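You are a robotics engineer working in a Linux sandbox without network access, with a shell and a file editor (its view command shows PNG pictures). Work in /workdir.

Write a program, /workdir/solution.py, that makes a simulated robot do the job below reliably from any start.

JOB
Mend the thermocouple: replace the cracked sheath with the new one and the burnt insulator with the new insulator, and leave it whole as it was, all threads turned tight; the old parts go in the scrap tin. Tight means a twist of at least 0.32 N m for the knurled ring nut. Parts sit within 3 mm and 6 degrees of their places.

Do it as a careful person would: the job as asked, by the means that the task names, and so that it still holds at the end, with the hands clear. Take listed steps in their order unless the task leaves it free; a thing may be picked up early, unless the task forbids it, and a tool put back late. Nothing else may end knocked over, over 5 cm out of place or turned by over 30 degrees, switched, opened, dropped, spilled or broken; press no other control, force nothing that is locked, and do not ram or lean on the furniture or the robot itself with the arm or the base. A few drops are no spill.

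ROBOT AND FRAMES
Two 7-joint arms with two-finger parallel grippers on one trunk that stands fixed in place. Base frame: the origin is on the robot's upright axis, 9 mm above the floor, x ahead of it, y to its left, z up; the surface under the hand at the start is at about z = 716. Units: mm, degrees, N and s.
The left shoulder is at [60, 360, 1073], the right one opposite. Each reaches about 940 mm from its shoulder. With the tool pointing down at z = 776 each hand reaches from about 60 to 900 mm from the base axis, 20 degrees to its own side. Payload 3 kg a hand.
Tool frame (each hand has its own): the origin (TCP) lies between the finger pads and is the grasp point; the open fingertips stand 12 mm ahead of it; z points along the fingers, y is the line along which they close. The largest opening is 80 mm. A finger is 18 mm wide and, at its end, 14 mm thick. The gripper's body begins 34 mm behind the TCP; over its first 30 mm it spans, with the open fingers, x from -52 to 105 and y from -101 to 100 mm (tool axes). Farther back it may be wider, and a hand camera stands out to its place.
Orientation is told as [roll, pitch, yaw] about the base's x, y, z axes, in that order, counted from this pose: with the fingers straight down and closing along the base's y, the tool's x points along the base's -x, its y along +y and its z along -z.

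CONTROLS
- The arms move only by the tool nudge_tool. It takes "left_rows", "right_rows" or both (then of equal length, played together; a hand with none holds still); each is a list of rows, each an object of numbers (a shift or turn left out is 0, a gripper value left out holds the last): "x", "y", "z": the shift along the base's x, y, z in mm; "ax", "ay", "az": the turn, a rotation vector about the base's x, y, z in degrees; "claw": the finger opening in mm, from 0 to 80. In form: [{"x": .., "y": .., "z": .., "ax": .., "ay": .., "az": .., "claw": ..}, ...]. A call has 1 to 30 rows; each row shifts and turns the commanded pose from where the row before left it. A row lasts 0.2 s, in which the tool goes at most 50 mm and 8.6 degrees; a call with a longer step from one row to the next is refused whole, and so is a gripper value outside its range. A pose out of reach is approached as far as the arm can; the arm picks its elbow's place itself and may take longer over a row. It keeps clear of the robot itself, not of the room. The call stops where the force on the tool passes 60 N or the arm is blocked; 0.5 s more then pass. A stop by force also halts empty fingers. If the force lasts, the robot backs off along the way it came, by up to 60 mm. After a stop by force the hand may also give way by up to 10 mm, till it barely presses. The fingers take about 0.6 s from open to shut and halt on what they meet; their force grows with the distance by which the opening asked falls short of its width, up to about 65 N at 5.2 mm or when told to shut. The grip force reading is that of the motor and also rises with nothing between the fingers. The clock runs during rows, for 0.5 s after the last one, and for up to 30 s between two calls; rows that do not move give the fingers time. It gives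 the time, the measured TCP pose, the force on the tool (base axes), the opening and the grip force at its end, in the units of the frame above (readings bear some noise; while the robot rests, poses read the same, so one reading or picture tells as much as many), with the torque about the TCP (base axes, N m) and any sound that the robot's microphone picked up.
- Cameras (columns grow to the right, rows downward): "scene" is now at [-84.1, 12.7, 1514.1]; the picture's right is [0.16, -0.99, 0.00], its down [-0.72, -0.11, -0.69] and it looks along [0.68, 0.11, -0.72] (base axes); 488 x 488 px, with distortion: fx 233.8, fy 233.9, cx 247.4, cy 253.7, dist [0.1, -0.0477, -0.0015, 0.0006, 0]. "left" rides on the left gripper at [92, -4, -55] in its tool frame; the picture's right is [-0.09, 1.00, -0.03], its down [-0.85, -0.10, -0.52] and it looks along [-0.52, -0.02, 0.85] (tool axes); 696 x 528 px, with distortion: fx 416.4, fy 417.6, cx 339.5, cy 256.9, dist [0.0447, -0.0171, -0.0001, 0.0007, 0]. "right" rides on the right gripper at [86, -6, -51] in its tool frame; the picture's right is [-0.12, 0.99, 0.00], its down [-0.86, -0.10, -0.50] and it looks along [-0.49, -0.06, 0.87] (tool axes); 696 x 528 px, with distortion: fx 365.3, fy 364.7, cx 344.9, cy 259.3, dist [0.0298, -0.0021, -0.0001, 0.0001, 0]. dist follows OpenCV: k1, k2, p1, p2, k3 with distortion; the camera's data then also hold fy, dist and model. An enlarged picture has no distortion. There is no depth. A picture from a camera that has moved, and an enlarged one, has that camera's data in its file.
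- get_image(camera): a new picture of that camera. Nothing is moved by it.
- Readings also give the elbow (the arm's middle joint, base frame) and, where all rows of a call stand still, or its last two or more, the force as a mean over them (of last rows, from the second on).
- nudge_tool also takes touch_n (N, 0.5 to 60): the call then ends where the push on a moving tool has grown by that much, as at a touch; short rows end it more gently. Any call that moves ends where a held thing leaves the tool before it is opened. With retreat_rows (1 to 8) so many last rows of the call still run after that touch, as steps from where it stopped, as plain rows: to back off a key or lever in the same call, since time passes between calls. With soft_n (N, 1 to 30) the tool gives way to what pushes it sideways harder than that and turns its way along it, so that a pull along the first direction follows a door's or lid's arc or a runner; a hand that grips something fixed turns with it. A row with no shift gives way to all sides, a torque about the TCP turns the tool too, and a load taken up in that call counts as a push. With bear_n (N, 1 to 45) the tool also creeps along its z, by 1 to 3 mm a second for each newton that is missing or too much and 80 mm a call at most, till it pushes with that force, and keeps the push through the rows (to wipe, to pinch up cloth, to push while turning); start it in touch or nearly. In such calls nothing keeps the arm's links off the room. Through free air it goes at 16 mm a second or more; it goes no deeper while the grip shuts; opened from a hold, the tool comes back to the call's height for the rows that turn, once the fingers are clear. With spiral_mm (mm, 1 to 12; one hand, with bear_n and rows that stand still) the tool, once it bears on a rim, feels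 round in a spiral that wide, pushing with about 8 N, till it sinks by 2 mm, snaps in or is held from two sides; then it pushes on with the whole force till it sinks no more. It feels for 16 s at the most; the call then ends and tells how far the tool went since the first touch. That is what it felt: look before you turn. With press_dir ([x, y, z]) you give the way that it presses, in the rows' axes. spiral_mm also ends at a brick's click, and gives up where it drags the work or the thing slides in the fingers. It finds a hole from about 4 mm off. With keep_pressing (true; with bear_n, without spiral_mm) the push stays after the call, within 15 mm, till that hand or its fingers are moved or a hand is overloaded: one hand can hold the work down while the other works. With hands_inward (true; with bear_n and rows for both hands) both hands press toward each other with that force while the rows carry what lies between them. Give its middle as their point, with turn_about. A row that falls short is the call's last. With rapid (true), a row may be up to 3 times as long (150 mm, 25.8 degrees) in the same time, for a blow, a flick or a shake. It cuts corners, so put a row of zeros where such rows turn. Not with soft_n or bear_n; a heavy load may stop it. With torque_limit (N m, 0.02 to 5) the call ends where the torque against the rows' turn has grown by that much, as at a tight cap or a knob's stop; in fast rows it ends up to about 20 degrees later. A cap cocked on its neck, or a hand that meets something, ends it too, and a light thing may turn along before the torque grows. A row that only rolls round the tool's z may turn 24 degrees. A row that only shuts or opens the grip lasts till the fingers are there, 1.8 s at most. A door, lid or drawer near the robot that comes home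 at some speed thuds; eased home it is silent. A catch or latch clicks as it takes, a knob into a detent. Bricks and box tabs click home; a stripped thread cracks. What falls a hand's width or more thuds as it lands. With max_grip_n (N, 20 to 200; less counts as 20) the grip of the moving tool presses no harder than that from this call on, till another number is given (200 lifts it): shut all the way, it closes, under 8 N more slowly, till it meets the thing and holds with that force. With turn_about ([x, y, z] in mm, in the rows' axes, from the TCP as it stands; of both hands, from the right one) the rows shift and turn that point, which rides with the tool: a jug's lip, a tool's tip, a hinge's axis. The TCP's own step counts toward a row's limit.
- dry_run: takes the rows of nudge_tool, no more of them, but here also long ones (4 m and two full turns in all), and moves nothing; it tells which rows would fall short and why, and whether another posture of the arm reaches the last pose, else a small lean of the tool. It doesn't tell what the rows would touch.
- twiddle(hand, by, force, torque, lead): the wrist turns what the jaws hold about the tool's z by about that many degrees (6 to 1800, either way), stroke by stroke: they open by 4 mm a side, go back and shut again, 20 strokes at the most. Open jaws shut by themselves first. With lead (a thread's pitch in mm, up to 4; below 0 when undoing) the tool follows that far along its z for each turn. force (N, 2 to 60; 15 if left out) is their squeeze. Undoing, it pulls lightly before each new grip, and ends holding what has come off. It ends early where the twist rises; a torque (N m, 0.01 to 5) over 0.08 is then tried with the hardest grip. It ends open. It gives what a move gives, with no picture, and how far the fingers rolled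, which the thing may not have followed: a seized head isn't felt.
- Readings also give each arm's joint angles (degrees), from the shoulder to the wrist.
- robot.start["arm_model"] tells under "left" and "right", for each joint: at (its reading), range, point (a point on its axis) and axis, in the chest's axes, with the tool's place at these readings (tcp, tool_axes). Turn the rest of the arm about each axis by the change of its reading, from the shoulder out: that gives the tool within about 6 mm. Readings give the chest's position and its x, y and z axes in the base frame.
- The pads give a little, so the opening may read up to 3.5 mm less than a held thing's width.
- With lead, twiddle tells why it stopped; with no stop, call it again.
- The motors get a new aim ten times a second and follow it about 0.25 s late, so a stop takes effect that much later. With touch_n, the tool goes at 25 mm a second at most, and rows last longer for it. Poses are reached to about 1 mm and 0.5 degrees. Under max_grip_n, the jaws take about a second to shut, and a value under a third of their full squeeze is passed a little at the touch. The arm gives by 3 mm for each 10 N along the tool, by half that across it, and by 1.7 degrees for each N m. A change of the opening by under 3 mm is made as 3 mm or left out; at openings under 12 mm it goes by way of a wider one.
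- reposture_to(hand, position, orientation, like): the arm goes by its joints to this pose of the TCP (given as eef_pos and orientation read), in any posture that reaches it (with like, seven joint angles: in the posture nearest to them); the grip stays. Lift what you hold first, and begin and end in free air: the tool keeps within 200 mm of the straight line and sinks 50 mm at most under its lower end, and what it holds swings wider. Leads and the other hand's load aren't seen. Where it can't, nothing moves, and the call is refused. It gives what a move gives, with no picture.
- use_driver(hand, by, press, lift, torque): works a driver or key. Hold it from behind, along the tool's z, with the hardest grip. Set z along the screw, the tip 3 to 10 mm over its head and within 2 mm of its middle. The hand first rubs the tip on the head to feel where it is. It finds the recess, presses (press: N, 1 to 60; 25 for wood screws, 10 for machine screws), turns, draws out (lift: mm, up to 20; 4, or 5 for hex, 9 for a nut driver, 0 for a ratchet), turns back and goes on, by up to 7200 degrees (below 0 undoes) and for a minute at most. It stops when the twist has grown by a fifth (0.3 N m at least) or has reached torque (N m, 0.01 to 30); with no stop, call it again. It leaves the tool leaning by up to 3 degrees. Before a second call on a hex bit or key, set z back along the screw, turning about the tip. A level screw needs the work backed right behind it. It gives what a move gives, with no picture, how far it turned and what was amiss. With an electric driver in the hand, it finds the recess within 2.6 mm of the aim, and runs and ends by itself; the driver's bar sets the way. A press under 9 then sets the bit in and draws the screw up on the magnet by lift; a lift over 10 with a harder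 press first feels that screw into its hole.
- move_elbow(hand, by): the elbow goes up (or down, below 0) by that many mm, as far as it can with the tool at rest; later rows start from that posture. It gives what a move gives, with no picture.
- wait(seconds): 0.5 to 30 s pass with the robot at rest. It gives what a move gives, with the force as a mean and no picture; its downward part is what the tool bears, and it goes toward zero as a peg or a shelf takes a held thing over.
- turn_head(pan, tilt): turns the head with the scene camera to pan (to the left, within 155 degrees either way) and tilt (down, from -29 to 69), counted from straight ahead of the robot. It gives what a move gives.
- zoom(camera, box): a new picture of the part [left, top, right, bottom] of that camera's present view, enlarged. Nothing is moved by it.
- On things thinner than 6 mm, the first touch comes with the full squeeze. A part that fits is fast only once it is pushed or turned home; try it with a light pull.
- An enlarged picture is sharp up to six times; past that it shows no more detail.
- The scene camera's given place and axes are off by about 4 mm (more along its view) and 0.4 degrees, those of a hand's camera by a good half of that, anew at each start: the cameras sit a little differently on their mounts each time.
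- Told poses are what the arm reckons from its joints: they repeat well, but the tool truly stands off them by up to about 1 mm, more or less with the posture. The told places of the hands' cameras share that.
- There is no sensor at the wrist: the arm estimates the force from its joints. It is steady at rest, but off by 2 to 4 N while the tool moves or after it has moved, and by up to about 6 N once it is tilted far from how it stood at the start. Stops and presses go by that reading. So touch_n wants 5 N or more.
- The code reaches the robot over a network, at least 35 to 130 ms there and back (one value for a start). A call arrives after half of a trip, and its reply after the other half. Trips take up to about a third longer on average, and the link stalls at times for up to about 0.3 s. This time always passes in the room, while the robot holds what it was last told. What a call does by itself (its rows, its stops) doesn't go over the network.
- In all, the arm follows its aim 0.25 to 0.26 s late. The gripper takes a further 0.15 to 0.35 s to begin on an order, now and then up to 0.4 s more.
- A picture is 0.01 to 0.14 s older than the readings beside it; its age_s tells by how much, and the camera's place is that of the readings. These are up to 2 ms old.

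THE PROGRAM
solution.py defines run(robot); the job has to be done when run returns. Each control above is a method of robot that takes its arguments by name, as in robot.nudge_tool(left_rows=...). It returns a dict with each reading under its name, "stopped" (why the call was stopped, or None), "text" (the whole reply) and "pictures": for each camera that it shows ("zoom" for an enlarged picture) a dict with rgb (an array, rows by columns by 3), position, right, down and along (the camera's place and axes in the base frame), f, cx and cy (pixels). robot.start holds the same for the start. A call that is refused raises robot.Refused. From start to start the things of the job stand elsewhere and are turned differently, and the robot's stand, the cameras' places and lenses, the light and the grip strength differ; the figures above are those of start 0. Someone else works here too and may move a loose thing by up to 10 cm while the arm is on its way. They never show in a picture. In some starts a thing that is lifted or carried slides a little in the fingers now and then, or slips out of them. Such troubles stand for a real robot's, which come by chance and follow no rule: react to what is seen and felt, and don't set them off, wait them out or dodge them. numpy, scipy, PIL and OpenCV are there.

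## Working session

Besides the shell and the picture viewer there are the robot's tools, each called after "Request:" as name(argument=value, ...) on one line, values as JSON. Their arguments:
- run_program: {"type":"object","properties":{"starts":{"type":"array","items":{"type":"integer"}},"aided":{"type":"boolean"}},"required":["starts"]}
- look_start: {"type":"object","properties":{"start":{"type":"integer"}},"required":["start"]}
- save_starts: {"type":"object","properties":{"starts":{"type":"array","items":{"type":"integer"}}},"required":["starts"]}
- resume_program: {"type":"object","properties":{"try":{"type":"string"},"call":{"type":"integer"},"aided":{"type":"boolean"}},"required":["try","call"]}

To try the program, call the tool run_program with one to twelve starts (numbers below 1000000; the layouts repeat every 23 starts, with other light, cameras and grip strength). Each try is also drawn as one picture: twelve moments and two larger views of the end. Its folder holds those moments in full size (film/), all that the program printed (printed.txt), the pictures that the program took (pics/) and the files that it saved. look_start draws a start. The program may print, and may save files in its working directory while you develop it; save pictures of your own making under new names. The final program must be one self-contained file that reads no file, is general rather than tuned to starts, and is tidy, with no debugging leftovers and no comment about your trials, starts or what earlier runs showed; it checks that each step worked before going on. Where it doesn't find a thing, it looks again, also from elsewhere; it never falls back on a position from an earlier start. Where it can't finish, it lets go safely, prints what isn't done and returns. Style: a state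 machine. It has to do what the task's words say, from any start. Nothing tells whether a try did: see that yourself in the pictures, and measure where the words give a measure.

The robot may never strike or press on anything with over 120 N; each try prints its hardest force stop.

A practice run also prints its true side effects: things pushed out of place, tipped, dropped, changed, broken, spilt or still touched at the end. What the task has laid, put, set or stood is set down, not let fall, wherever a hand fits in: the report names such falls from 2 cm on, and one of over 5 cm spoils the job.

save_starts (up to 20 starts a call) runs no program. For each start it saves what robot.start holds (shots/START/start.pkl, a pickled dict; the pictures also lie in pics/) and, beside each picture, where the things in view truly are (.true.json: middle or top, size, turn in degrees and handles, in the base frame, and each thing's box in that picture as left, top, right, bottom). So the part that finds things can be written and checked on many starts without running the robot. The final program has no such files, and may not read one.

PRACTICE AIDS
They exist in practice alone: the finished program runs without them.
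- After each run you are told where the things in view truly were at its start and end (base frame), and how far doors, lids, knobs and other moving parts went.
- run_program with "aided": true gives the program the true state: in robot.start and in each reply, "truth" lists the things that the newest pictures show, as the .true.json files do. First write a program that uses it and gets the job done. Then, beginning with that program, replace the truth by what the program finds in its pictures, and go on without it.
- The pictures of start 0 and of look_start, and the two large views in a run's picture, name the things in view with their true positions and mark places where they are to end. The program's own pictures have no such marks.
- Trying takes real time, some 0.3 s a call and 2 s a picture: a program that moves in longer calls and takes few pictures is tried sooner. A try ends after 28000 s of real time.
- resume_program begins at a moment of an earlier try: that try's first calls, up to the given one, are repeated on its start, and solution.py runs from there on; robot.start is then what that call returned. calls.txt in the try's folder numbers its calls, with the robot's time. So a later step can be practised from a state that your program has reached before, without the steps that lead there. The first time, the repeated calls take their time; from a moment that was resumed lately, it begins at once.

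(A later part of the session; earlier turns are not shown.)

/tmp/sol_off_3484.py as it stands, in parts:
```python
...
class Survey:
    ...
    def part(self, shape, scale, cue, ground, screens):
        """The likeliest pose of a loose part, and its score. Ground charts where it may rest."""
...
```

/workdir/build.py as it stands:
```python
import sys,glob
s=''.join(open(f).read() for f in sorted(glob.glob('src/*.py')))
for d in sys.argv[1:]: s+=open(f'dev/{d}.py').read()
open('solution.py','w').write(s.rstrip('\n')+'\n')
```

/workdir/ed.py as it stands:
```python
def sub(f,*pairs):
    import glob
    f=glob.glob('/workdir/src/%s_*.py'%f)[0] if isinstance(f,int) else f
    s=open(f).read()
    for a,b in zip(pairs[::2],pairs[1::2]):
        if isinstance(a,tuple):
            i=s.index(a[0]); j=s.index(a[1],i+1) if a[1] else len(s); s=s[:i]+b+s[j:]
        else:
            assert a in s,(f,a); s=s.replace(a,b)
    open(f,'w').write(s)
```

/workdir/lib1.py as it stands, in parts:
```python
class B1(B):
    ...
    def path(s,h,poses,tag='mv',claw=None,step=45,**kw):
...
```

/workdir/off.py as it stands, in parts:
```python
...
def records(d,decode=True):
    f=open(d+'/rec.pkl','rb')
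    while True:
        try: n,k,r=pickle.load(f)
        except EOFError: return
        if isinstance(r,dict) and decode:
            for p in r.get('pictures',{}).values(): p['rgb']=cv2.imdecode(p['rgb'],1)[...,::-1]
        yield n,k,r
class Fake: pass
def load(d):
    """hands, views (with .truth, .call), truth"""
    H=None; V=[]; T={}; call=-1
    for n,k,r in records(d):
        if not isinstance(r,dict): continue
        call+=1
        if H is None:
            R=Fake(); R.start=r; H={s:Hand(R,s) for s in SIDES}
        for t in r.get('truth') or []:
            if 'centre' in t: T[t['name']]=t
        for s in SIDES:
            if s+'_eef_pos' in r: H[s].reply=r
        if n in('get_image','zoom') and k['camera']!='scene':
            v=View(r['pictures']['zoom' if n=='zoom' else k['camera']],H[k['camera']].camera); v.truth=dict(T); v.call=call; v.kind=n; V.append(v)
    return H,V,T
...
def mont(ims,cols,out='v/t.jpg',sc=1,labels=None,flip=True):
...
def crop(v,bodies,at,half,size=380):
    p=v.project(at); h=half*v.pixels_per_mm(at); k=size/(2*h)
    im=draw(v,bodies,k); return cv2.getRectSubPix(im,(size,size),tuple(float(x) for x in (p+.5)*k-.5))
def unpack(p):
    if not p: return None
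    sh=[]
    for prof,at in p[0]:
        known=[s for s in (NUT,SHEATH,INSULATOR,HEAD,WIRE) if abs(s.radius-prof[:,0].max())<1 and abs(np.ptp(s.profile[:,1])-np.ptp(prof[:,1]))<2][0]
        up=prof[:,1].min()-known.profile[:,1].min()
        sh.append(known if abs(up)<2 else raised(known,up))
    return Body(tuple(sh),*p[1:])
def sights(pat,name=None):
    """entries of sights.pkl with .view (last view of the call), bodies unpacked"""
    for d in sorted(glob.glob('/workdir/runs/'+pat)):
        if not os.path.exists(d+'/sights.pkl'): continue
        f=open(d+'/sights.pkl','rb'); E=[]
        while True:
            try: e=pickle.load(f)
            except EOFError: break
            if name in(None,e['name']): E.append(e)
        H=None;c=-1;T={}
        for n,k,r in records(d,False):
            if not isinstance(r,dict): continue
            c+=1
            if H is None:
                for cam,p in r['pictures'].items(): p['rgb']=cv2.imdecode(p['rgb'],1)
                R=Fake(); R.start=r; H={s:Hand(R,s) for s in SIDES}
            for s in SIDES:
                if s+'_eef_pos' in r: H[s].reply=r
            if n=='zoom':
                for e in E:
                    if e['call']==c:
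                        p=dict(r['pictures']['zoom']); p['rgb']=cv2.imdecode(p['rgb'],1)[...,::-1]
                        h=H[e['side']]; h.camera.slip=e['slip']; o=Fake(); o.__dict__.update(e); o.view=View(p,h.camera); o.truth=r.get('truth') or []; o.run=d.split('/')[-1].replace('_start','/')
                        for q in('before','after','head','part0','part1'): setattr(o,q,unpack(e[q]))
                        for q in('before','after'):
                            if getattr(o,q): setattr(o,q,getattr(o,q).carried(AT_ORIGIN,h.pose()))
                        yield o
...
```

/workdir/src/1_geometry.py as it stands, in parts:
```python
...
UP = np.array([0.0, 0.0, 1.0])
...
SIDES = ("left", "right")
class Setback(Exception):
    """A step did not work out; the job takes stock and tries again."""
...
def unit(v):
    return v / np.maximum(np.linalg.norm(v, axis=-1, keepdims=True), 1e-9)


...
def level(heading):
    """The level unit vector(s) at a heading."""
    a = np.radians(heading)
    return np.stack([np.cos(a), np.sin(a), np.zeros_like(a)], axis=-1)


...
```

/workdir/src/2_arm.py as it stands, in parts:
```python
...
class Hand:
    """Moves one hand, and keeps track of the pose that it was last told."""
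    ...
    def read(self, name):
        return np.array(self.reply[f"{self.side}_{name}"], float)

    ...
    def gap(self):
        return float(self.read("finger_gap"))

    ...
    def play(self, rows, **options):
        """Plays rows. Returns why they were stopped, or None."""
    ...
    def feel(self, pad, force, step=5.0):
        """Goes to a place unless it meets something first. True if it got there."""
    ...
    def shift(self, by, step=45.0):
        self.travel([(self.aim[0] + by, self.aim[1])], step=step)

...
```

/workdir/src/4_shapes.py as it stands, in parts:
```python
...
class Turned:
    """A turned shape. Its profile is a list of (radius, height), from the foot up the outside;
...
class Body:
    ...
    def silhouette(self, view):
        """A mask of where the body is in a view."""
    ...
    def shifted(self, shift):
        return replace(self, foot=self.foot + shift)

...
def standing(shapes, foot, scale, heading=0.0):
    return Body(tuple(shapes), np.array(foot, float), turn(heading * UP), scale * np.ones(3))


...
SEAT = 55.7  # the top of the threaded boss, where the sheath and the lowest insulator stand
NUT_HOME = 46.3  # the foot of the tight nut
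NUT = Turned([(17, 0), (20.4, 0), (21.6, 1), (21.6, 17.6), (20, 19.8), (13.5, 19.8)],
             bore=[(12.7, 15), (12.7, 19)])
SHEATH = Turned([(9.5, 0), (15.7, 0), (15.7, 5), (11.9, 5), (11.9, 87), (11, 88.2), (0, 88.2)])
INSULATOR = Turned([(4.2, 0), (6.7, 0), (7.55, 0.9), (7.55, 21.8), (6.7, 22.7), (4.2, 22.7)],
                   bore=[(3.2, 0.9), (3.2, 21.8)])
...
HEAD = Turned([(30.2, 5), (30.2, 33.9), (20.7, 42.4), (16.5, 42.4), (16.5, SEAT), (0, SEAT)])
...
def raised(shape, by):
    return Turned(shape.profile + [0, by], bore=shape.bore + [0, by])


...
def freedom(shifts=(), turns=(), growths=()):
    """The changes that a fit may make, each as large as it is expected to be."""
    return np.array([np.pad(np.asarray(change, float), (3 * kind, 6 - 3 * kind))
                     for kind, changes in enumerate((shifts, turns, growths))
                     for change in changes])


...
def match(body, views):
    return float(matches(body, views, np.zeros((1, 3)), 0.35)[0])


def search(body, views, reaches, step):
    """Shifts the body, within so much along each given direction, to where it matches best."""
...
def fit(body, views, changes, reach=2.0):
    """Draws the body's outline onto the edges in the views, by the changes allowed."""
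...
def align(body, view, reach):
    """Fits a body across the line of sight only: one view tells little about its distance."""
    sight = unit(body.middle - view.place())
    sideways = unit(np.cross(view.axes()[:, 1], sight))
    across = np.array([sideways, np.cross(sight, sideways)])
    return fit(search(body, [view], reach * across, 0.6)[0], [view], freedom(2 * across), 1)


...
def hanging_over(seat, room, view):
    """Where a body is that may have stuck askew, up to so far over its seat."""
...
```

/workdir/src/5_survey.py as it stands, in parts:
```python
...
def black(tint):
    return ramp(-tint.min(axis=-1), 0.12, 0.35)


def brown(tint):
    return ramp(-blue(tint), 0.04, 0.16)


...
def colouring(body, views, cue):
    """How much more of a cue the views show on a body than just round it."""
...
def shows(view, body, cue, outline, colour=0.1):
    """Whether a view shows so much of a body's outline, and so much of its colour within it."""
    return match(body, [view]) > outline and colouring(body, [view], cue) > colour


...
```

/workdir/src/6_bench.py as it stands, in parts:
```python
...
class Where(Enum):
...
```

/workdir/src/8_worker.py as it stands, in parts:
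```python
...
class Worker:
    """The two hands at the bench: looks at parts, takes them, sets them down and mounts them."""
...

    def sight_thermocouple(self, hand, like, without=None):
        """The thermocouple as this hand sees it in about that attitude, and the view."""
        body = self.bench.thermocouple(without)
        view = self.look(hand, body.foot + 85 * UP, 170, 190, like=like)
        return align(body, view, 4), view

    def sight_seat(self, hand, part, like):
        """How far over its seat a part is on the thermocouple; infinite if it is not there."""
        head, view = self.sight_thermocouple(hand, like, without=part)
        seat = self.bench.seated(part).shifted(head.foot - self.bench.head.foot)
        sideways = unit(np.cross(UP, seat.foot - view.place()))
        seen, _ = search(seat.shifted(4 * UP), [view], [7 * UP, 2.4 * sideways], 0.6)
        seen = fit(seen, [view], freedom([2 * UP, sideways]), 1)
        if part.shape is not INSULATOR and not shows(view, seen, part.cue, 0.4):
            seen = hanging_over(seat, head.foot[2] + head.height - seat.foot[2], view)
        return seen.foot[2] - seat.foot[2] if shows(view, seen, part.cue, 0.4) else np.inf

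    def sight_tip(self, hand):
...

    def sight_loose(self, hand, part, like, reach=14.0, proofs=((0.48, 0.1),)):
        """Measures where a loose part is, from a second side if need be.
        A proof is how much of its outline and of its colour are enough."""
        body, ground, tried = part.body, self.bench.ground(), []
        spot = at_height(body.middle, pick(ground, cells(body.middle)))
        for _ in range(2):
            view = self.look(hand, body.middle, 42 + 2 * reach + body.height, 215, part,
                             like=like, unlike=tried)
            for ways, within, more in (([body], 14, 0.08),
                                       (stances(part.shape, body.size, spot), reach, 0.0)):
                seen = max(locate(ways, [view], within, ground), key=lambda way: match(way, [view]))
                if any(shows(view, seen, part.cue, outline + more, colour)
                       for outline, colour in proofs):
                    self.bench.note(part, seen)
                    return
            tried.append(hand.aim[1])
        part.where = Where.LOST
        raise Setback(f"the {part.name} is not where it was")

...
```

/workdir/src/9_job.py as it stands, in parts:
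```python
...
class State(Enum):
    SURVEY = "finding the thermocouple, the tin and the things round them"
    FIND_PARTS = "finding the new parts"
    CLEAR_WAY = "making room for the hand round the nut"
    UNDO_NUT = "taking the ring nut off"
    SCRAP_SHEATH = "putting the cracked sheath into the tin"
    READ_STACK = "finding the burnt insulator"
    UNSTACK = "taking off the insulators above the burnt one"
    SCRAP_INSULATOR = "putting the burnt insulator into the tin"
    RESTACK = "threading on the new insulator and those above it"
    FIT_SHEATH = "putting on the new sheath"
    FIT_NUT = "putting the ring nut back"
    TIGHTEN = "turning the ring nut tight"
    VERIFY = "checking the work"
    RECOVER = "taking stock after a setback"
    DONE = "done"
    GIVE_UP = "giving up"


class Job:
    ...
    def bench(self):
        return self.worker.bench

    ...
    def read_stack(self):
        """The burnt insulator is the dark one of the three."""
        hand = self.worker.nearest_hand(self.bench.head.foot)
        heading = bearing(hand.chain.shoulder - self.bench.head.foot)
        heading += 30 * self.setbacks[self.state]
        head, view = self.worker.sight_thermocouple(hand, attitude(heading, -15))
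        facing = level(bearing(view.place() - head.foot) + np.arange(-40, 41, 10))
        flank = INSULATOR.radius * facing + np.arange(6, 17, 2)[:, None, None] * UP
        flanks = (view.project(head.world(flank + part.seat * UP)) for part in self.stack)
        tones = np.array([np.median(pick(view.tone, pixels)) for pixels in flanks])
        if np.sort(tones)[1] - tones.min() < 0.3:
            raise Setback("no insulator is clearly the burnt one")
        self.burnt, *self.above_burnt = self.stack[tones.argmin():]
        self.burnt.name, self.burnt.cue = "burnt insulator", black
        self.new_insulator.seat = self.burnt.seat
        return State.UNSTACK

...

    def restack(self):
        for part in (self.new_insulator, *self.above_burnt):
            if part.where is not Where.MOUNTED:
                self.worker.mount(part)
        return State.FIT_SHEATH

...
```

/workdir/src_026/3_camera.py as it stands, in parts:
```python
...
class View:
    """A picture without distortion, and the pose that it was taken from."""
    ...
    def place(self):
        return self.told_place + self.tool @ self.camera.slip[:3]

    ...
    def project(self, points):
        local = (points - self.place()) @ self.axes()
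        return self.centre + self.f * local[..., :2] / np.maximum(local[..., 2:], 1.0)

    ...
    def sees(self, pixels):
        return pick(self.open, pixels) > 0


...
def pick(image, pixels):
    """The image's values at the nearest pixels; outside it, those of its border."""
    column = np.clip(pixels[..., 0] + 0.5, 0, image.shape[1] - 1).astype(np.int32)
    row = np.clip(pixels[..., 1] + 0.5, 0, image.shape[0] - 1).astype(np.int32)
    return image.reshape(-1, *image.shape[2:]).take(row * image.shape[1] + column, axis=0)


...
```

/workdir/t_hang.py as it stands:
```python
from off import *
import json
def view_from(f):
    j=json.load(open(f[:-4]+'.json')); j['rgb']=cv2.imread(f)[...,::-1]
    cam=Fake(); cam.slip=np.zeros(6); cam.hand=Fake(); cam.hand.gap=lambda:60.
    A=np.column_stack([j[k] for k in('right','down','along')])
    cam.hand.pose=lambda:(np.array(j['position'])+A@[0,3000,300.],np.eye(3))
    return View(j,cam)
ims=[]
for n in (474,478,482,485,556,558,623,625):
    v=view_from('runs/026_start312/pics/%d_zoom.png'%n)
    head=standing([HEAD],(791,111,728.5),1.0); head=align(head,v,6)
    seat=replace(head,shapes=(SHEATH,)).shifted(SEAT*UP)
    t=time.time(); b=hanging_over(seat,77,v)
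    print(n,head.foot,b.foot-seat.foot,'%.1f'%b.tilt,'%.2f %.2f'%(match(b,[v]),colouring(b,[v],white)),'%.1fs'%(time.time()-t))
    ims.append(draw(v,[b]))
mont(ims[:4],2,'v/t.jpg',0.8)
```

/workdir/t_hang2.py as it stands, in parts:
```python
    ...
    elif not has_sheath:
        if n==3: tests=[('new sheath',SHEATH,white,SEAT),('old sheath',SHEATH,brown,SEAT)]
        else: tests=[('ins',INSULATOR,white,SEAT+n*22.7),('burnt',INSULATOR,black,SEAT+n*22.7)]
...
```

```bash
cd /workdir && cat > t_seat.py <<'EOF'
from off import *
ims=[];L=[]
for o in sights('041_start403','sight_thermocouple'):
    if o.call not in (335,337,396): continue
    v=o.view; head=align(o.head,v,4); s=head.size[0]
    seat=replace(head,shapes=(SHEATH,)).shifted(SEAT*s*UP)
    print(o.call,head.foot-o.head.foot,o.head.foot,s,[(t['name'],t['centre'],t['size']) for t in o.truth if 'cracked' in t['name']])
    sideways = unit(np.cross(UP, seat.foot - v.place()))
    seen, _ = search(seat.shifted(4 * UP), [v], [7 * UP, 2.4 * sideways], 0.6)
    seen = fit(seen, [v], freedom([2 * UP, sideways]), 1)
    ims.append(crop(v,[seen,replace(head,shapes=(HEAD,))],seat.foot+20*UP,85,450)); L.append('%d %.2f'%(o.call,match(seen,[v])))
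mont(ims,3,'v/t.jpg',1,L)
EOF
./py t_seat.py
```

```text
335 [ 0.54 -0.31  0.52] [762.7  -87.11 730.54] 1.0309209553637624 [('cracked sheath', [765.0, -87.0, 833.0], [33.0, 31.0, 92.0])]
337 [ 0.38 -0.38  0.43] [762.7  -87.11 730.54] 1.0309209553637624 [('cracked sheath', [765.0, -87.0, 833.0], [33.0, 31.0, 92.0])]
396 [0.59 0.22 0.5 ] [762.7  -87.11 730.54] 1.0309209553637624 [('cracked sheath', [765.0, -87.0, 833.0], [33.0, 31.0, 92.0])]
```

View /workdir/v/t.jpg

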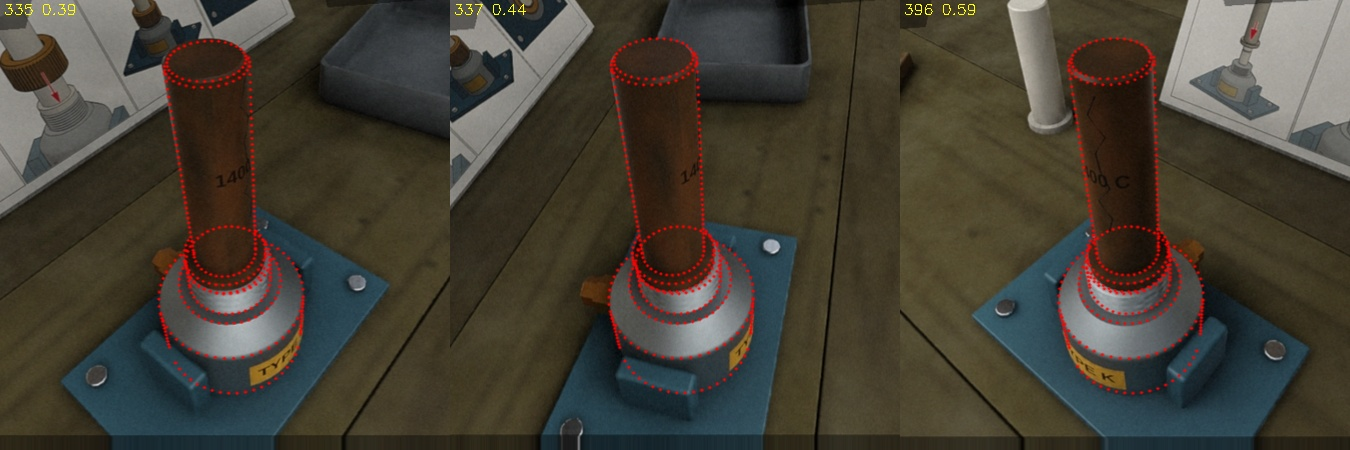

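```bash
cd /workdir; cat > t_seat2.py <<'EOF'
from off import *
R=collections.defaultdict(list)
for o in sights(['02[14]*','0[23][57]*'][int(sys.argv[1])],'sight_thermocouple'):
    v=o.view; head=align(o.head,v,4); s=head.size[0]
    kinds=[round(x.radius) for x in head.shapes[2:]]
    has_sheath=16 in kinds; has_nut=22 in kinds; n=kinds.count(8)
    tests=[]
    if has_sheath and not has_nut: tests=[('nut',NUT,brass,NUT_HOME)]
    elif not has_sheath:
        if n==3: tests=[('new sheath',SHEATH,white,SEAT),('old sheath',SHEATH,brown,SEAT)]
        else: tests=[('ins',INSULATOR,white,SEAT+n*22.7),('burnt',INSULATOR,black,SEAT+n*22.7)]+[('insN',INSULATOR,white,SEAT+n*22.7+22.7),('burntN',INSULATOR,black,SEAT+n*22.7+22.7)]*(n<2)
        tests+=[('nutN',NUT,brass,NUT_HOME)]
    for name,shape,cue,at in tests:
        seat=replace(head,shapes=(shape,)).shifted(at*s*UP)
        sideways = unit(np.cross(UP, seat.foot - v.place()))
        b, _ = search(seat.shifted(4 * UP), [v], [7 * UP, 2.4 * sideways], 0.6)
        b = fit(b, [v], freedom([2 * UP, sideways]), 1)
        R[name].append((round(match(b,[v])*100),round(float(colouring(b,[v],cue))*100)))
for k,x in R.items():
    x=sorted(x); lo=[a for a in x if a[0]<33]; hi=[a for a in x if a[0]>=33]
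    print(k,len(lo),'low top',lo[-4:],len(hi),'high least',hi[:3],'colour',sorted(a[1] for a in hi)[:5],sorted(a[1] for a in hi)[-3:])
EOF
./par t_seat2.py; python - <<'EOF'
import glob,re,collections
R=collections.defaultdict(list)
for f in glob.glob('/workdir/runs/0[234]*/log.txt'):
    for l in open(f):
        m=re.search(r'#(\d+) sight_loose\(\w+, <([a-z ]+) (\w+)>.*-> (\S+) .* m\[(.*)\]',l)
        if m:
            v=[float(x.strip("' ")) for x in m.group(5).split(',')]
            R[m.group(2),m.group(3)].append(((v[-2],round(v[-1]-10,2)) if v[-1]>5 else (v[-1],-9))+(f[14:-8].replace('_start','/')+'#'+m.group(1),))
for k,x in sorted(R.items()): x.sort(); print(k,len(x),x[-5:] if k[1]=='LOST' else x[:5], '' if k[1]=='LOST' else sorted(a[1] for a in x)[:4])
EOF
```

```text
new sheath 48 low top [(15, 14), (15, 23), (16, 37), (18, 18)] 0 high least [] colour [] []
old sheath 48 low top [(15, -10), (15, -7), (16, -8), (18, -5)] 0 high least [] colour [] []
nutN 68 low top [(20, -6), (20, -1), (20, -1), (21, -2)] 0 high least [] colour [] []
nut 25 low top [(18, -3), (18, 0), (19, 0), (22, -1)] 0 high least [] colour [] []
ins 20 low top [(14, -6), (14, 8), (15, 9), (15, 12)] 0 high least [] colour [] []
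burnt 20 low top [(14, 7), (14, 30), (15, 21), (15, 23)] 0 high least [] colour [] []
insN 9 low top [(9, -7), (10, -9), (11, -6), (12, -26)] 0 high least [] colour [] []
burntN 9 low top [(9, 39), (10, 28), (11, 32), (12, 31)] 0 high least [] colour [] []
new sheath 42 low top [(13, 6), (13, 10), (13, 11), (13, 17)] 0 high least [] colour [] []
old sheath 42 low top [(13, -7), (13, 2), (13, 2), (13, 3)] 0 high least [] colour [] []
nutN 63 low top [(18, 0), (19, -2), (19, -1), (19, 0)] 0 high least [] colour [] []
ins 21 low top [(15, 3), (15, 16), (16, 15), (18, 13)] 0 high least [] colour [] []
burnt 21 low top [(15, 0), (15, 19), (16, 10), (18, 7)] 0 high least [] colour [] []
insN 6 low top [(6, -11), (10, -8), (10, -7), (11, -8)] 0 high least [] colour [] []
burntN 6 low top [(6, 42), (10, 33), (10, 37), (11, 25)] 0 high least [] colour [] []
nut 22 low top [(19, 0), (20, -4), (20, -3), (20, -3)] 0 high least [] colour [] []
('burnt insulator', 'SCRAPPED') 86 [(0.54, -9, '024/127#328'), (0.55, -9, '021/63#326'), (0.55, -9, '024/112#420'), (0.55, 0.76, '025/207#319'), (0.56, 0.58, '037/401#661')] [-9, -9, -9, -9]
('cracked sheath', 'LOOSE') 1 [(0.68, 0.25, '024/110#306')] [0.25]
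('cracked sheath', 'LOST') 3 [(0.14, -9, '041/403#371'), (0.28, -9, '024/127#280'), (0.29, -9, '024/120#456')] 
('cracked sheath', 'SCRAPPED') 87 [(0.26, 0.74, '037/406#524'), (0.37, 0.71, '025/110#659'), (0.37, 0.76, '025/201#295'), (0.37, 0.77, '037/406#253'), (0.37, 0.85, '025/202#601')] [-9, -9, -9, -9]
('new insulator', 'LOOSE') 156 [(0.51, 0.74, '025/203#42'), (0.55, 0.92, '021/65#43'), (0.56, 0.83, '024/111#41'), (0.62, 0.82, '023/19#53'), (0.62, 0.97, '023/42#42')] [0.59, 0.59, 0.61, 0.65]
('new sheath', 'LOOSE') 118 [(0.52, 0.97, '025/110#431'), (0.55, 0.96, '024/120#282'), (0.58, 0.86, '024/127#386'), (0.59, 0.69, '024/113#305'), (0.6, 0.45, '023/28#369')] [0.44, 0.45, 0.46, 0.47]
('new sheath', 'LOST') 5 [(0.15, -9, '023/5#105'), (0.17, -9, '023/28#186'), (0.19, -9, '023/28#334'), (0.23, -9, '023/28#119'), (0.29, -9, '023/28#312')] 
('ring nut', 'LOOSE') 47 [(0.62, 0.85, '025/203#358'), (0.63, 0.91, '021/48#304'), (0.64, 0.95, '024/108#328'), (0.65, 0.87, '037/402#363'), (0.65, 0.9, '024/95#378')] [0.82, 0.83, 0.85, 0.86]
('sound insulator', 'LOOSE') 47 [(0.71, 0.87, '037/312#358'), (0.72, 0.86, '024/141#307'), (0.73, 0.77, '041/312#440'), (0.74, 0.75, '037/312#388'), (0.74, 0.9, '021/59#355')] [0.39, 0.54, 0.65, 0.71]
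```

```bash
cd /workdir && sed -n 1,75p src/5_survey.py; sed -n 178,262p src/5_survey.py
```

```text
# ----------------------------------------------------------------------------- survey

CELL = 2.0  # the bench is charted from above in cells of this size, x as columns and y as rows
CHART_CORNER = np.array([300.0, -760.0])
CHART_SIZE = (480, 860)
CHART = np.stack(np.meshgrid(*map(np.arange, CHART_SIZE)), axis=-1) * CELL + CHART_CORNER
ON_BENCH = freedom(3 * FLAT, [3 * UP])
LEAFLET_WIDTH = 440.0


def cells(points):
    return (points[..., :2] - CHART_CORNER) / CELL


def smooth(chart, mm):
    return cv2.GaussianBlur(chart.astype(np.float32), (0, 0), mm / CELL)


def peaks(chart, count, apart):
    """The places of a chart's highest values."""
    chart = chart.copy()
    for _ in range(count):
        _, top, _, cell = cv2.minMaxLoc(chart)
        if top <= 0:
            return
        yield CHART_CORNER + CELL * np.array(cell)
        cv2.circle(chart, cell, int(apart / CELL), 0, -1)


def from_above(view, image, z):
    """An image of the view's, laid out on the chart as if all that it shows were at height z."""
    lens = np.array([[view.f, 0, view.centre[0]], [0, view.f, view.centre[1]], [0, 0, 1]])
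    plane = np.column_stack([[CELL, 0, 0], [0, CELL, 0], at_height(CHART_CORNER, z) - view.place()])
    return cv2.warpPerspective(image, lens @ view.axes().T @ plane, CHART_SIZE,
                               flags=cv2.INTER_LINEAR | cv2.WARP_INVERSE_MAP)


def ramp(value, low, high):
    return np.clip((value - low) / (high - low), 0, 1)


def blue(tint):
    return tint[..., 2] - tint[..., 0]


def yellow(tint):
    return tint[..., 0] - 0.7 * tint[..., 2]


def white(tint):
    return ramp(np.minimum(tint[..., 2], tint[..., 0] + 0.2), 0.15, 0.4)


def black(tint):
    return ramp(-tint.min(axis=-1), 0.12, 0.35)


def brown(tint):
    return ramp(-blue(tint), 0.04, 0.16)


def brass(tint):
    return ramp(-blue(tint), 0.25, 0.5)


class Survey:
    """Finds things in wide views. A tint is a tone less that of the bench's wood."""

    def __init__(self, views, floor):
        self.views, self.floor = views, floor
        self.woods = {view: self._wood(view) for view in views}

    def _wood(self, view):
        headings, depths = np.arange(-25.0, 25.1, 0.5), np.arange(150.0, 400, 2)
        steps = []
        for heading in headings:
            lines = middle - depths[:, None, None] * level(heading) \
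                + sideways[:, None] * level(heading + 90)
            before, behind = (pick(tint, cells(lines + d * level(heading))) for d in (-5, 5))
            step = (before - behind) * before.any(axis=2, keepdims=True)
            steps.append(np.linalg.norm(np.clip(step, -0.15, 0.15).mean(axis=1), axis=1))
        heading, depth = np.unravel_index(np.argmax(steps), np.shape(steps))
        ahead, aside = ((CHART - middle[:2]) @ level(headings[heading] + a)[:2] for a in (0, 90))
        return (ahead > 6 - depths[depth]) & (ahead < 320) & (np.abs(aside) < 590)

    def parts(self, shape, scale, cue, ground, screens):
        """Poses that a loose part may have, the likeliest first. Ground: where it may rest."""
        cues = {view: cue(view.contrast()) for view in self.views}
        charts = [self.chart(height, tints=cues) for height in (8, 20, 34)]
        stands_out = np.max([smooth(chart, 5) - smooth(chart, 16) for chart in charts], axis=0)
        found = []
        for spot in peaks((stands_out - 0.1) * np.isfinite(ground), 10, 25):
            spot = at_height(spot, pick(ground, cells(spot)))
            views = self.showing(spot + 10 * UP, screens)
            for body in locate(stances(shape, scale, spot), views, 16, ground) if views else ():
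                views = self.showing(body.middle, screens)
                found.append((body, match(body, views) * colouring(body, views, cue)))
        return sorted(found, key=lambda entry: -entry[1])


def colouring(body, views, cue):
    """How much more of a cue the views show on a body than just round it."""
    shares = []
    for view in views:
        on = (body.silhouette(view) & view.open) > 0
        off = ((view.around(body, 8) & view.open) > 0) & ~on
        if on.any() and off.any():
            ground = np.median(view.tone[off], axis=0)
            shares.append(cue(view.tone[on] - ground).mean() - cue(view.tone[off] - ground).mean())
    return np.mean(shares or 0.0)


def shows(view, body, cue, outline, colour=0.1):
    """Whether a view shows so much of a body's outline, and so much of its colour within it."""
    return match(body, [view]) > outline and colouring(body, [view], cue) > colour


def stances(shape, scale, spot):
    """The ways that a part can rest at a spot: on its foot, on its head, or on its side."""
    upright = standing([shape], spot, scale)
    ways = [upright] if shape is INSULATOR else [upright, resting(upright, 0, 180, spot)]
    return ways + [resting(upright, heading, ON_ITS_SIDE[shape], spot)
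                   for heading in range(0, 180 if shape is INSULATOR else 360, 15)]


def resting(body, heading, tilt, spot):
    """An upright body tipped toward a heading, and laid with its middle over a spot."""
    body = replace(body, axes=turn(tilt * level(heading + 90)) @ body.axes)
    return body.shifted(spot - at_height(body.middle, body.skin()[:, 2].min()))


def at_rest(body):
    """A part as it settles when it is let go: on its foot, its side or its head."""
    tilt = min((0, ON_ITS_SIDE[body.shapes[0]], 180), key=lambda tilt: abs(tilt - body.tilt))
    spot = at_height(body.middle, body.skin()[:, 2].min())
    return resting(standing(body.shapes, spot, body.size), bearing(body.axes[:, 2]), tilt, spot)


def locate(ways, views, reach, ground):
    """Tries poses of a part, each shifted over the ground; the best three are fitted."""
    tried = []
    for body in ways:
        ahead = level(bearing(body.axes[:, 2]))
        lengthwise = reach + 0.4 * body.height * abs(body.axes[:, 2] @ ahead)
        tried.append(search(body, views, [lengthwise * ahead, reach * np.cross(UP, ahead)],
                            1.2 + lengthwise / 35))
    tried.sort(key=lambda entry: -entry[1])
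    changes = freedom(np.diag([3, 3, 1]), [6 * UP])
    return [fit(settled(body, views, ground), views, changes, 3) for body, _ in tried[:3]]


def settled(body, views, ground):
    """The body moved along the line of sight until it rests on the ground."""
    sight = np.mean([unit(view.place() - body.middle) for view in views], axis=0)
    lowest = body.skin()[:, 2].min()
    for rise in np.arange(18.0, -18, -0.5):
        shift = sight * rise / sight[2]
        if -0.3 < pick(ground, cells(body.middle + shift)) - (lowest + rise) < 0.3:
```

```bash
cd /workdir && cat > t_brown.py <<'EOF'
from off import *
D=[d for d in sorted(glob.glob('/workdir/runs/0[23]*')) if d[14:17] in('021','024','025','037')][int(sys.argv[1])::2]
for d in D:
    f=open(d+'/sights.pkl','rb'); e=pickle.load(f); head=unpack(e['head']); slips={e['side']:e['slip']}
    H=None; T=[];M=[]
    for c,(n,k,r) in enumerate(records(d)):
        if c>42: break
        if not isinstance(r,dict): continue
        if H is None: R=Fake(); R.start=r; H={s:Hand(R,s) for s in SIDES}
        for s in SIDES:
            if s+'_eef_pos' in r: H[s].reply=r
        if n=='zoom' and len(T)<6:
            v=View(r['pictures']['zoom'],H[k['camera']].camera); h=align(head,v,5)
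            b=replace(h,shapes=(raised(Turned([(11.9,20),(11.9,87),(11,88.2),(0,88.2)]),SEAT),))
            on=(b.silhouette(v)&v.open)>0
            t=v.tone[v.open>0]; t=t[t.sum(1)<np.percentile(t.sum(1),70)]
            ring=head.foot+level(np.arange(0,360,5.))[:,None]*np.array([90,105,120])[:,None]; px=v.project(ring.reshape(-1,3)); px=px[v.sees(px)]
            g=np.median(pick(v.tone,px),axis=0); tint=v.tone[on]-g
            T.append([*np.median(tint,axis=0),brown(tint).mean(),black(tint).mean(),np.maximum(brown(tint),black(tint)).mean(),*(np.exp(g)-20)])
    print(d[14:].replace('_start','/'),np.median(T,axis=0))
EOF
./par t_brown.py
```

```text
021/11 [-0.32 -0.45 -0.57  0.88  0.87  0.92 74.5  69.5  56.  ]
021/45 [-0.23 -0.37 -0.61  0.89  0.84  0.91 78.   68.5  62.5 ]
021/50 [-0.17 -0.29 -0.43  0.89  0.88  0.95 54.   50.   42.  ]
021/59 [-0.31 -0.55 -0.68  0.9   0.92  0.93 92.   91.   66.  ]
021/63 [ -0.51  -0.66  -0.74   0.9    0.93   0.94 103.5  100.5   80.  ]
021/19 [-0.3  -0.45 -0.56  0.79  0.9   0.92 83.75 71.   55.  ]
021/48 [-0.31 -0.47 -0.54  0.86  0.81  0.92 78.   73.5  59.  ]
021/53 [-0.28 -0.45 -0.52  0.81  0.86  0.9  96.5  99.5  76.75]
021/61 [-0.32 -0.46 -0.65  0.87  0.94  0.95 79.5  66.5  55.  ]
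021/65 [-0.33 -0.52 -0.61  0.88  0.9   0.92 99.5  97.5  84.25]
024/108 [-0.27 -0.37 -0.59  0.94  0.92  0.96 73.   61.   52.  ]
024/111 [-0.49 -0.59 -0.8   0.9   0.96  0.97 99.   82.5  73.  ]
024/113 [-0.26 -0.41 -0.51  0.82  0.86  0.93 82.5  72.5  61.5 ]
024/120 [-0.33 -0.45 -0.51  0.73  0.86  0.93 94.   76.5  52.5 ]
024/141 [-0.33 -0.49 -0.55  0.82  0.94  0.95 93.5  90.5  69.5 ]
024/110 [-0.28 -0.37 -0.53  0.8   0.94  0.95 72.25 61.75 48.  ]
024/112 [-0.38 -0.54 -0.59  0.77  0.91  0.92 98.   84.5  55.  ]
024/118 [-0.2  -0.39 -0.52  0.94  0.92  0.96 93.   83.   70.75]
024/127 [-0.39 -0.45 -0.61  0.72  0.89  0.91 94.   71.5  61.  ]
024/95 [-0.23 -0.39 -0.41  0.68  0.83  0.89 69.5  61.   42.  ]
025/110 [-0.29 -0.39 -0.51  0.8   0.95  0.95 72.   62.5  48.5 ]
025/201 [ -0.55  -0.63  -0.77   0.81   0.93   0.93 122.75 104.    93.  ]
025/203 [-0.42 -0.54 -0.56  0.68  0.92  0.93 80.   76.5  51.5 ]
025/205 [-0.18 -0.32 -0.51  0.92  0.84  0.94 95.5  89.   80.5 ]
025/207 [-0.18 -0.37 -0.48  0.91  0.86  0.95 94.5  86.   70.5 ]
025/200 [-0.25 -0.41 -0.47  0.86  0.82  0.9  73.5  74.5  49.5 ]
025/202 [-0.49 -0.65 -0.73  0.8   0.96  0.97 92.   82.   58.  ]
025/204 [-0.28 -0.43 -0.54  0.81  0.88  0.92 68.   60.5  45.5 ]
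025/206 [ -0.4   -0.57  -0.62   0.73   0.95   0.95 107.5   96.5   72.  ]
025/208 [-0.38 -0.49 -0.59  0.73  0.92  0.94 92.5  82.   60.  ]
037/312 [ -0.39  -0.54  -0.78   0.96   0.91   0.97 102.25  85.5   83.  ]
037/401 [-0.33 -0.51 -0.66  0.9   0.91  0.96 98.5  84.5  70.  ]
037/403 [-0.22 -0.39 -0.39  0.72  0.83  0.9  69.5  61.5  39.5 ]
037/405 [-0.24 -0.38 -0.48  0.77  0.86  0.9  89.5  78.   59.  ]
037/407 [ -0.48  -0.6   -0.85   0.94   0.96   0.97 108.25  89.    75.5 ]
037/400 [-0.19 -0.33 -0.47  0.87  0.8   0.91 74.5  72.   58.5 ]
037/402 [-0.44 -0.55 -0.67  0.75  0.91  0.92 87.5  83.5  68.  ]
037/404 [-0.33 -0.44 -0.59  0.85  0.93  0.94 97.   88.   73.5 ]
037/406 [-0.46 -0.59 -0.66  0.79  0.95  0.95 89.   72.75 53.75]
037/408 [-0.31 -0.44 -0.63  0.93  0.86  0.94 91.5  83.5  70.75]
```

```bash
cd /workdir && python - <<'EOF'
from ed import sub
sub(8,'''        if part.shape is not INSULATOR and not shows(view, seen, part.cue, 0.4):
            seen = hanging_over(seat, head.foot[2] + head.height - seat.foot[2], view)
        return seen.foot[2] - seat.foot[2] if shows(view, seen, part.cue, 0.4) else np.inf
''','''        if not shows(view, seen, part.cue, 0.3):
            seen = hanging_over(seat, head.foot[2] + head.height - seat.foot[2], view)
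            if part.shape is INSULATOR or not shows(view, seen, part.cue, 0.38):
                return np.inf
        return seen.foot[2] - seat.foot[2]
''')
sub(8,'''    def sight_loose(self, hand, part, like, reach=14.0, proofs=((0.48, 0.1),)):
        """Measures where a loose part is, from a second side if need be.
        A proof is how much of its outline and of its colour are enough."""
''','''    def sight_loose(self, hand, part, like, reach=14.0, proofs=None):
        """Measures where a loose part is, from a second side if need be.
        A proof is how much of its outline and of its colour are enough."""
        proofs = proofs or [(0.36 if part.cue is brown else 0.48, 0.1)]  # the bench is brown too
''')
sub(9,'''        """The burnt insulator is the dark one of the three."""
''','''        """The burnt insulator is the dark one of the three."""
        if self.old_sheath.where is Where.MOUNTED:
            return State.SCRAP_SHEATH
''')
sub(9,'''    def restack(self):
''','''    def restack(self):
        if self.burnt.where is Where.MOUNTED:
            return State.SCRAP_INSULATOR
''')
EOF
cat > t_hang4.py <<'EOF'
exec(open('t_hang.py').read().split('ims=[]')[0])
for n in (474,478,482,485,556,558,623,625):
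    v=view_from('runs/026_start312/pics/%d_zoom.png'%n)
    head=align(standing([HEAD],(791,111,728.5),1.0),v,6); seat=replace(head,shapes=(SHEATH,)).shifted(SEAT*UP)
    sideways = unit(np.cross(UP, seat.foot - v.place()))
    b = fit(search(seat.shifted(4 * UP), [v], [7 * UP, 2.4 * sideways], 0.6)[0], [v], freedom([2 * UP, sideways]), 1)
    print(n,round(match(b,[v]),2),end='; ')
EOF
./py t_hang4.py; cat > t_slips.py <<'EOF'
from off import *
D=[d for d in sorted(glob.glob('/workdir/runs/0*')) if os.path.exists(d+'/log.txt') and d[14:17]>='017' and d[14:17] not in('020','023','034','035','041')][int(sys.argv[1])::2]
for d in D:
    if 'Setback' not in open(d+'/log.txt').read() or not os.path.exists(d+'/rec.pkl'): continue
    at={}; c=-1; gap={}
    try:
      for n,k,r in records(d,False):
        if not isinstance(r,dict): continue
        c+=1
        for s in SIDES:
            rows=k.get(s+'_rows') if k else None
            if not rows: continue
            if any('claw' in x for x in rows):
                at[s]=np.array(r[s+'_eef_pos']) if rows[0].get('claw')==0 and r[s+'_finger_gap']>8 else None; c0=c
            elif at.get(s) is not None and (r[s+'_finger_gap']<8 or 'left the' in (r.get('stopped') or '') or 'slip' in (r.get('stopped') or '')):
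                print(d[14:],c,c-c0,'from',at[s],'moved',np.array(r[s+'_eef_pos'])-at[s],'gap',gap[s],r[s+'_finger_gap'],(r.get('stopped') or '')[:70]); at[s]=None
            gap[s]=r[s+'_finger_gap']
    except Exception as e: pass
EOF
echo; ./par t_slips.py
```

```text
474 0.16; 478 0.29; 482 0.13; 485 0.29; 556 0.16; 558 0.32; 623 0.16; 625 0.25; 
018_start10 418 2 from [770.  287.8 813.2] moved [  0.1   0.2 106.7] gap 24.1 0.0 stopped in row 3 (left hand): the held thing left the tool; the comman
018_start6 461 2 from [643.3 175.3 740.9] moved [  0.    0.8 126.2] gap 42.9 0.0 stopped in row 3 (left hand): the held thing left the tool; the comman
021_start53 259 2 from [646.5 -13.3 821. ] moved [ -0.8   0.7 111.4] gap 25.8 0.0 stopped in row 3 (right hand): the held thing left the tool; the comma
025_start110 256 3 from [755.8 106.9 799.7] moved [-2.4  0.8 42.9] gap 46.6 25.5 stopped in row 9 (left hand): the held thing left the tool; the comman
025_start110 458 2 from [598.7 -87.4 743.8] moved [ -0.4   0.3 144.4] gap 46.9 15.6 stopped in row 4 (left hand): the held thing left the tool; the comman
```

```bash
cd /workdir && python - <<'EOF'
from ed import sub
sub(8,'''        if not shows(view, seen, part.cue, 0.3):
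            seen = hanging_over(seat, head.foot[2] + head.height - seat.foot[2], view)
            if part.shape is INSULATOR or not shows(view, seen, part.cue, 0.38):
                return np.inf
        return seen.foot[2] - seat.foot[2]
''','''        if part.shape is not INSULATOR:
            hung = hanging_over(seat, head.foot[2] + head.height - seat.foot[2], view)
            if match(hung, [view]) > max(match(seen, [view]) + 0.1, 0.38):
                seen = hung
        return seen.foot[2] - seat.foot[2] if shows(view, seen, part.cue, 0.3) else np.inf
''')
EOF
cat > dev/drop.py <<'EOF'

_lift = Worker.lift; _n = [0, None]
def _l(self, hand):
    if _n[1] is None:
        rng = np.random.default_rng(int(abs(self.bench.head.foot).sum() * 1000)); _n[1] = {int(k): rng.uniform(35, 110) for k in rng.choice(9, 3, replace=False)}
        print('DROPS', _n[1])
    rise = _n[1].get(_n[0]); _n[0] += 1
    if rise is None: return _lift(self, hand)
    hand.feel(hand.aim[0] + rise * UP, 45)
    hand.play([{'claw': hand.gap() + 5}, {}]); hand.shift(20 * UP)
    raise Setback('TEST dropped %s from %.0f' % (hand.load.name, rise))
Worker.lift = _l
EOF
python build.py drop rec keep log
```

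```text
(no output)
```

Request:
run_program(starts=[0,1,2,3,4,5,6,7,8,9], aided=true)

```text
start 0: the program ran to its end; ended at 1253 s after 655 calls; force stops 0; side effects: none; picture: runs/042_start0/film.png
truly, at the start (base frame, mm): insulator middle [591.0, 337.0, 741.0], turned 83.0 degrees; sheath middle [854.0, 221.0, 760.0], turned 12.0 degrees; knurled ring nut middle [787.0, 62.0, 772.0], turned -83.0 degrees; cracked sheath middle [787.0, 62.0, 816.0], turned -83.0 degrees; scrap tin top [711.0, -139.0, 720.0], turned -92.0 degrees; peg board middle [628.0, 281.0, 731.0], turned -100.0 degrees; scrap tin middle [711.0, -139.0, 733.0], turned -92.0 degrees
truly, at the end (base frame, mm): sheath middle [787.0, 62.0, 816.0], turned -2.0 degrees; knurled ring nut middle [787.0, 62.0, 772.0], turned -98.0 degrees; cracked sheath middle [712.0, -113.0, 734.0], turned 91.0 degrees; burnt insulator middle [695.0, -169.0, 732.0], turned -97.0 degrees; scrap tin top [711.0, -139.0, 720.0], turned -92.0 degrees
DONE 2

start 1: the program ran to its end; ended at 1368 s after 743 calls; force stops 0; side effects: none; picture: runs/042_start1/film.png
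truly, at the start (base frame, mm): insulator middle [677.0, 255.0, 742.0], turned 123.0 degrees; sheath middle [749.0, 251.0, 789.0], turned 129.0 degrees; knurled ring nut middle [785.0, -13.0, 788.0], turned -93.0 degrees; cracked sheath middle [785.0, -13.0, 831.0], turned -93.0 degrees; scrap tin top [799.0, -242.0, 735.0], turned -79.0 degrees; peg board middle [818.0, 203.0, 746.0], turned -72.0 degrees; scrap tin middle [799.0, -242.0, 746.0], turned -79.0 degrees
truly, at the end (base frame, mm): sheath middle [786.0, -12.0, 831.0], turned 39.0 degrees; knurled ring nut middle [785.0, -13.0, 787.0], turned -117.0 degrees; cracked sheath middle [792.0, -218.0, 748.0], turned 149.0 degrees; burnt insulator middle [815.0, -271.0, 746.0], turned -157.0 degrees; scrap tin top [799.0, -242.0, 735.0], turned -79.0 degrees
DONE 3

start 2: the program ran to its end; ended at 897 s after 434 calls; force stops 0; side effects: none; picture: runs/042_start2/film.png
truly, at the start (base frame, mm): insulator middle [616.0, 107.0, 747.0], turned -14.0 degrees; sheath middle [636.0, 199.0, 782.0], turned -148.0 degrees; knurled ring nut middle [755.0, 50.0, 781.0], turned -88.0 degrees; cracked sheath middle [755.0, 50.0, 828.0], turned -88.0 degrees; scrap tin top [814.0, -222.0, 724.0], turned -119.0 degrees; peg board middle [618.0, 202.0, 736.0], turned -83.0 degrees
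truly, at the end (base frame, mm): insulator middle [754.0, 50.0, 792.0], turned -87.0 degrees; insulator middle [755.0, 50.0, 817.0], turned -87.0 degrees; insulator middle [616.0, 107.0, 747.0], turned -14.0 degrees; sheath middle [636.0, 199.0, 782.0], turned -148.0 degrees; knurled ring nut middle [643.0, -7.0, 731.0], turned -45.0 degrees; cracked sheath middle [702.0, -19.0, 735.0], turned 10.0 degrees; burnt insulator middle [755.0, 49.0, 841.0], turned -97.0 degrees; scrap tin top [814.0, -222.0, 724.0], turned -119.0 degrees
GIVE_UP 9

start 3: the program ran to its end; ended at 1217 s after 627 calls; force stops 0; side effects: none; picture: runs/042_start3/film.png
truly, at the start (base frame, mm): insulator middle [659.0, 318.0, 740.0], turned 60.0 degrees; sheath middle [795.0, 351.0, 772.0], turned 34.0 degrees; knurled ring nut middle [802.0, 218.0, 784.0], turned -80.0 degrees; cracked sheath middle [802.0, 218.0, 827.0], turned -80.0 degrees; scrap tin top [752.0, 18.0, 733.0], turned -48.0 degrees; scrap tin middle [752.0, 18.0, 745.0], turned -48.0 degrees
truly, at the end (base frame, mm): sheath middle [801.0, 219.0, 827.0], turned -11.0 degrees; knurled ring nut middle [802.0, 218.0, 784.0], turned 13.0 degrees; cracked sheath middle [737.0, 37.0, 746.0], turned 137.0 degrees; burnt insulator middle [794.0, -9.0, 744.0], turned -91.0 degrees; scrap tin top [752.0, 18.0, 733.0], turned -48.0 degrees
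DONE 3

start 4: the program ran to its end; ended at 1165 s after 577 calls; force stops 0; side effects: none; picture: runs/042_start4/film.png
truly, at the start (base frame, mm): insulator middle [678.0, 185.0, 740.0], turned 165.0 degrees; sheath middle [811.0, 221.0, 790.0], turned 111.0 degrees; knurled ring nut middle [747.0, -98.0, 789.0], turned -99.0 degrees; cracked sheath middle [747.0, -98.0, 836.0], turned -99.0 degrees; scrap tin top [725.0, -270.0, 732.0], turned -107.0 degrees; scrap tin middle [725.0, -270.0, 745.0], turned -107.0 degrees; peg board middle [804.0, 184.0, 744.0], turned -120.0 degrees
truly, at the end (base frame, mm): sheath middle [747.0, -97.0, 836.0], turned 51.0 degrees; knurled ring nut middle [747.0, -98.0, 789.0], turned -43.0 degrees; cracked sheath middle [735.0, -251.0, 747.0], turned -112.0 degrees; burnt insulator middle [716.0, -298.0, 744.0], turned -88.0 degrees; scrap tin top [725.0, -270.0, 732.0], turned -107.0 degrees
DONE 4

start 5: the program ran to its end; ended at 1222 s after 611 calls; force stops 0; side effects: none; picture: runs/042_start5/film.png
truly, at the start (base frame, mm): insulator middle [817.0, 322.0, 744.0], turned -42.0 degrees; sheath middle [675.0, 481.0, 746.0], turned 17.0 degrees; knurled ring nut middle [739.0, 354.0, 792.0], turned -86.0 degrees; cracked sheath middle [739.0, 354.0, 838.0], turned -86.0 degrees; scrap tin top [703.0, 70.0, 736.0], turned -68.0 degrees
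truly, at the end (base frame, mm): sheath middle [739.0, 355.0, 838.0], turned 66.0 degrees; knurled ring nut middle [739.0, 354.0, 792.0], turned 27.0 degrees; cracked sheath middle [711.0, 50.0, 750.0], turned 28.0 degrees; burnt insulator middle [699.0, 120.0, 748.0], turned -103.0 degrees; scrap tin top [703.0, 70.0, 736.0], turned -68.0 degrees
DONE 3

start 6: the program ran to its end; ended at 1867 s after 953 calls; force stops 0; side effects: none; picture: runs/042_start6/film.png
truly, at the start (base frame, mm): insulator middle [751.0, 271.0, 737.0], turned -117.0 degrees; sheath middle [698.0, 99.0, 770.0], turned 166.0 degrees; knurled ring nut middle [772.0, 146.0, 782.0], turned -77.0 degrees; cracked sheath middle [772.0, 146.0, 826.0], turned -77.0 degrees; scrap tin top [769.0, -198.0, 730.0], turned -79.0 degrees; peg board middle [716.0, 426.0, 741.0], turned -111.0 degrees
truly, at the end (base frame, mm): sheath middle [773.0, 146.0, 826.0], turned 122.0 degrees; knurled ring nut middle [772.0, 146.0, 782.0], turned 4.0 degrees; cracked sheath middle [759.0, -176.0, 743.0], turned -166.0 degrees; burnt insulator middle [774.0, -241.0, 741.0], turned 18.0 degrees; scrap tin top [769.0, -198.0, 730.0], turned -79.0 degrees
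DONE 6

start 7: the program ran to its end; ended at 956 s after 478 calls; force stops 0; side effects: none; picture: runs/042_start7/film.png
truly, at the start (base frame, mm): insulator middle [839.0, -265.0, 743.0], turned -81.0 degrees; sheath middle [645.0, -13.0, 779.0], turned 34.0 degrees; knurled ring nut middle [776.0, -203.0, 792.0], turned -94.0 degrees; cracked sheath middle [776.0, -203.0, 840.0], turned -94.0 degrees; scrap tin top [641.0, -299.0, 735.0], turned 117.0 degrees; scrap tin middle [641.0, -299.0, 747.0], turned 117.0 degrees
truly, at the end (base frame, mm): sheath middle [776.0, -203.0, 840.0], turned 19.0 degrees; knurled ring nut middle [776.0, -203.0, 792.0], turned -47.0 degrees; cracked sheath middle [648.0, -319.0, 749.0], turned -157.0 degrees; burnt insulator middle [618.0, -253.0, 747.0], turned 168.0 degrees; scrap tin top [641.0, -299.0, 735.0], turned 117.0 degrees
DONE 1

start 8: the program ran to its end; ended at 1544 s after 796 calls; force stops 0; side effects: none; picture: runs/042_start8/film.png
truly, at the start (base frame, mm): insulator middle [791.0, 223.0, 759.0], turned -70.0 degrees; sheath middle [683.0, 7.0, 780.0], turned 173.0 degrees; knurled ring nut middle [760.0, -35.0, 793.0], turned -92.0 degrees; cracked sheath middle [760.0, -35.0, 840.0], turned -92.0 degrees; scrap tin top [682.0, -189.0, 737.0], turned -117.0 degrees; scrap tin middle [682.0, -189.0, 749.0], turned -117.0 degrees; peg board middle [760.0, 187.0, 749.0], turned -128.0 degrees
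truly, at the end (base frame, mm): sheath middle [760.0, -34.0, 840.0], turned 173.0 degrees; knurled ring nut middle [760.0, -35.0, 793.0], turned -109.0 degrees; cracked sheath middle [689.0, -167.0, 751.0], turned 149.0 degrees; burnt insulator middle [677.0, -238.0, 749.0], turned 123.0 degrees; scrap tin top [683.0, -189.0, 737.0], turned -117.0 degrees
DONE 3

start 9: the program ran to its end; ended at 1558 s after 839 calls; force stops 0; side effects: none; picture: runs/042_start9/film.png
truly, at the start (base frame, mm): insulator middle [832.0, 186.0, 733.0], turned -54.0 degrees; sheath middle [647.0, 190.0, 765.0], turned 87.0 degrees; knurled ring nut middle [766.0, 7.0, 777.0], turned -90.0 degrees; cracked sheath middle [766.0, 7.0, 820.0], turned -90.0 degrees; scrap tin top [671.0, -180.0, 726.0], turned -35.0 degrees; peg board middle [702.0, 300.0, 737.0], turned -124.0 degrees; scrap tin middle [671.0, -180.0, 739.0], turned -35.0 degrees
truly, at the end (base frame, mm): sheath middle [766.0, 6.0, 820.0], turned -108.0 degrees; knurled ring nut middle [766.0, 7.0, 777.0], turned 178.0 degrees; cracked sheath middle [655.0, -162.0, 739.0], turned 53.0 degrees; burnt insulator middle [703.0, -214.0, 737.0], turned 120.0 degrees; scrap tin top [671.0, -180.0, 726.0], turned -35.0 degrees
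DONE 4
```

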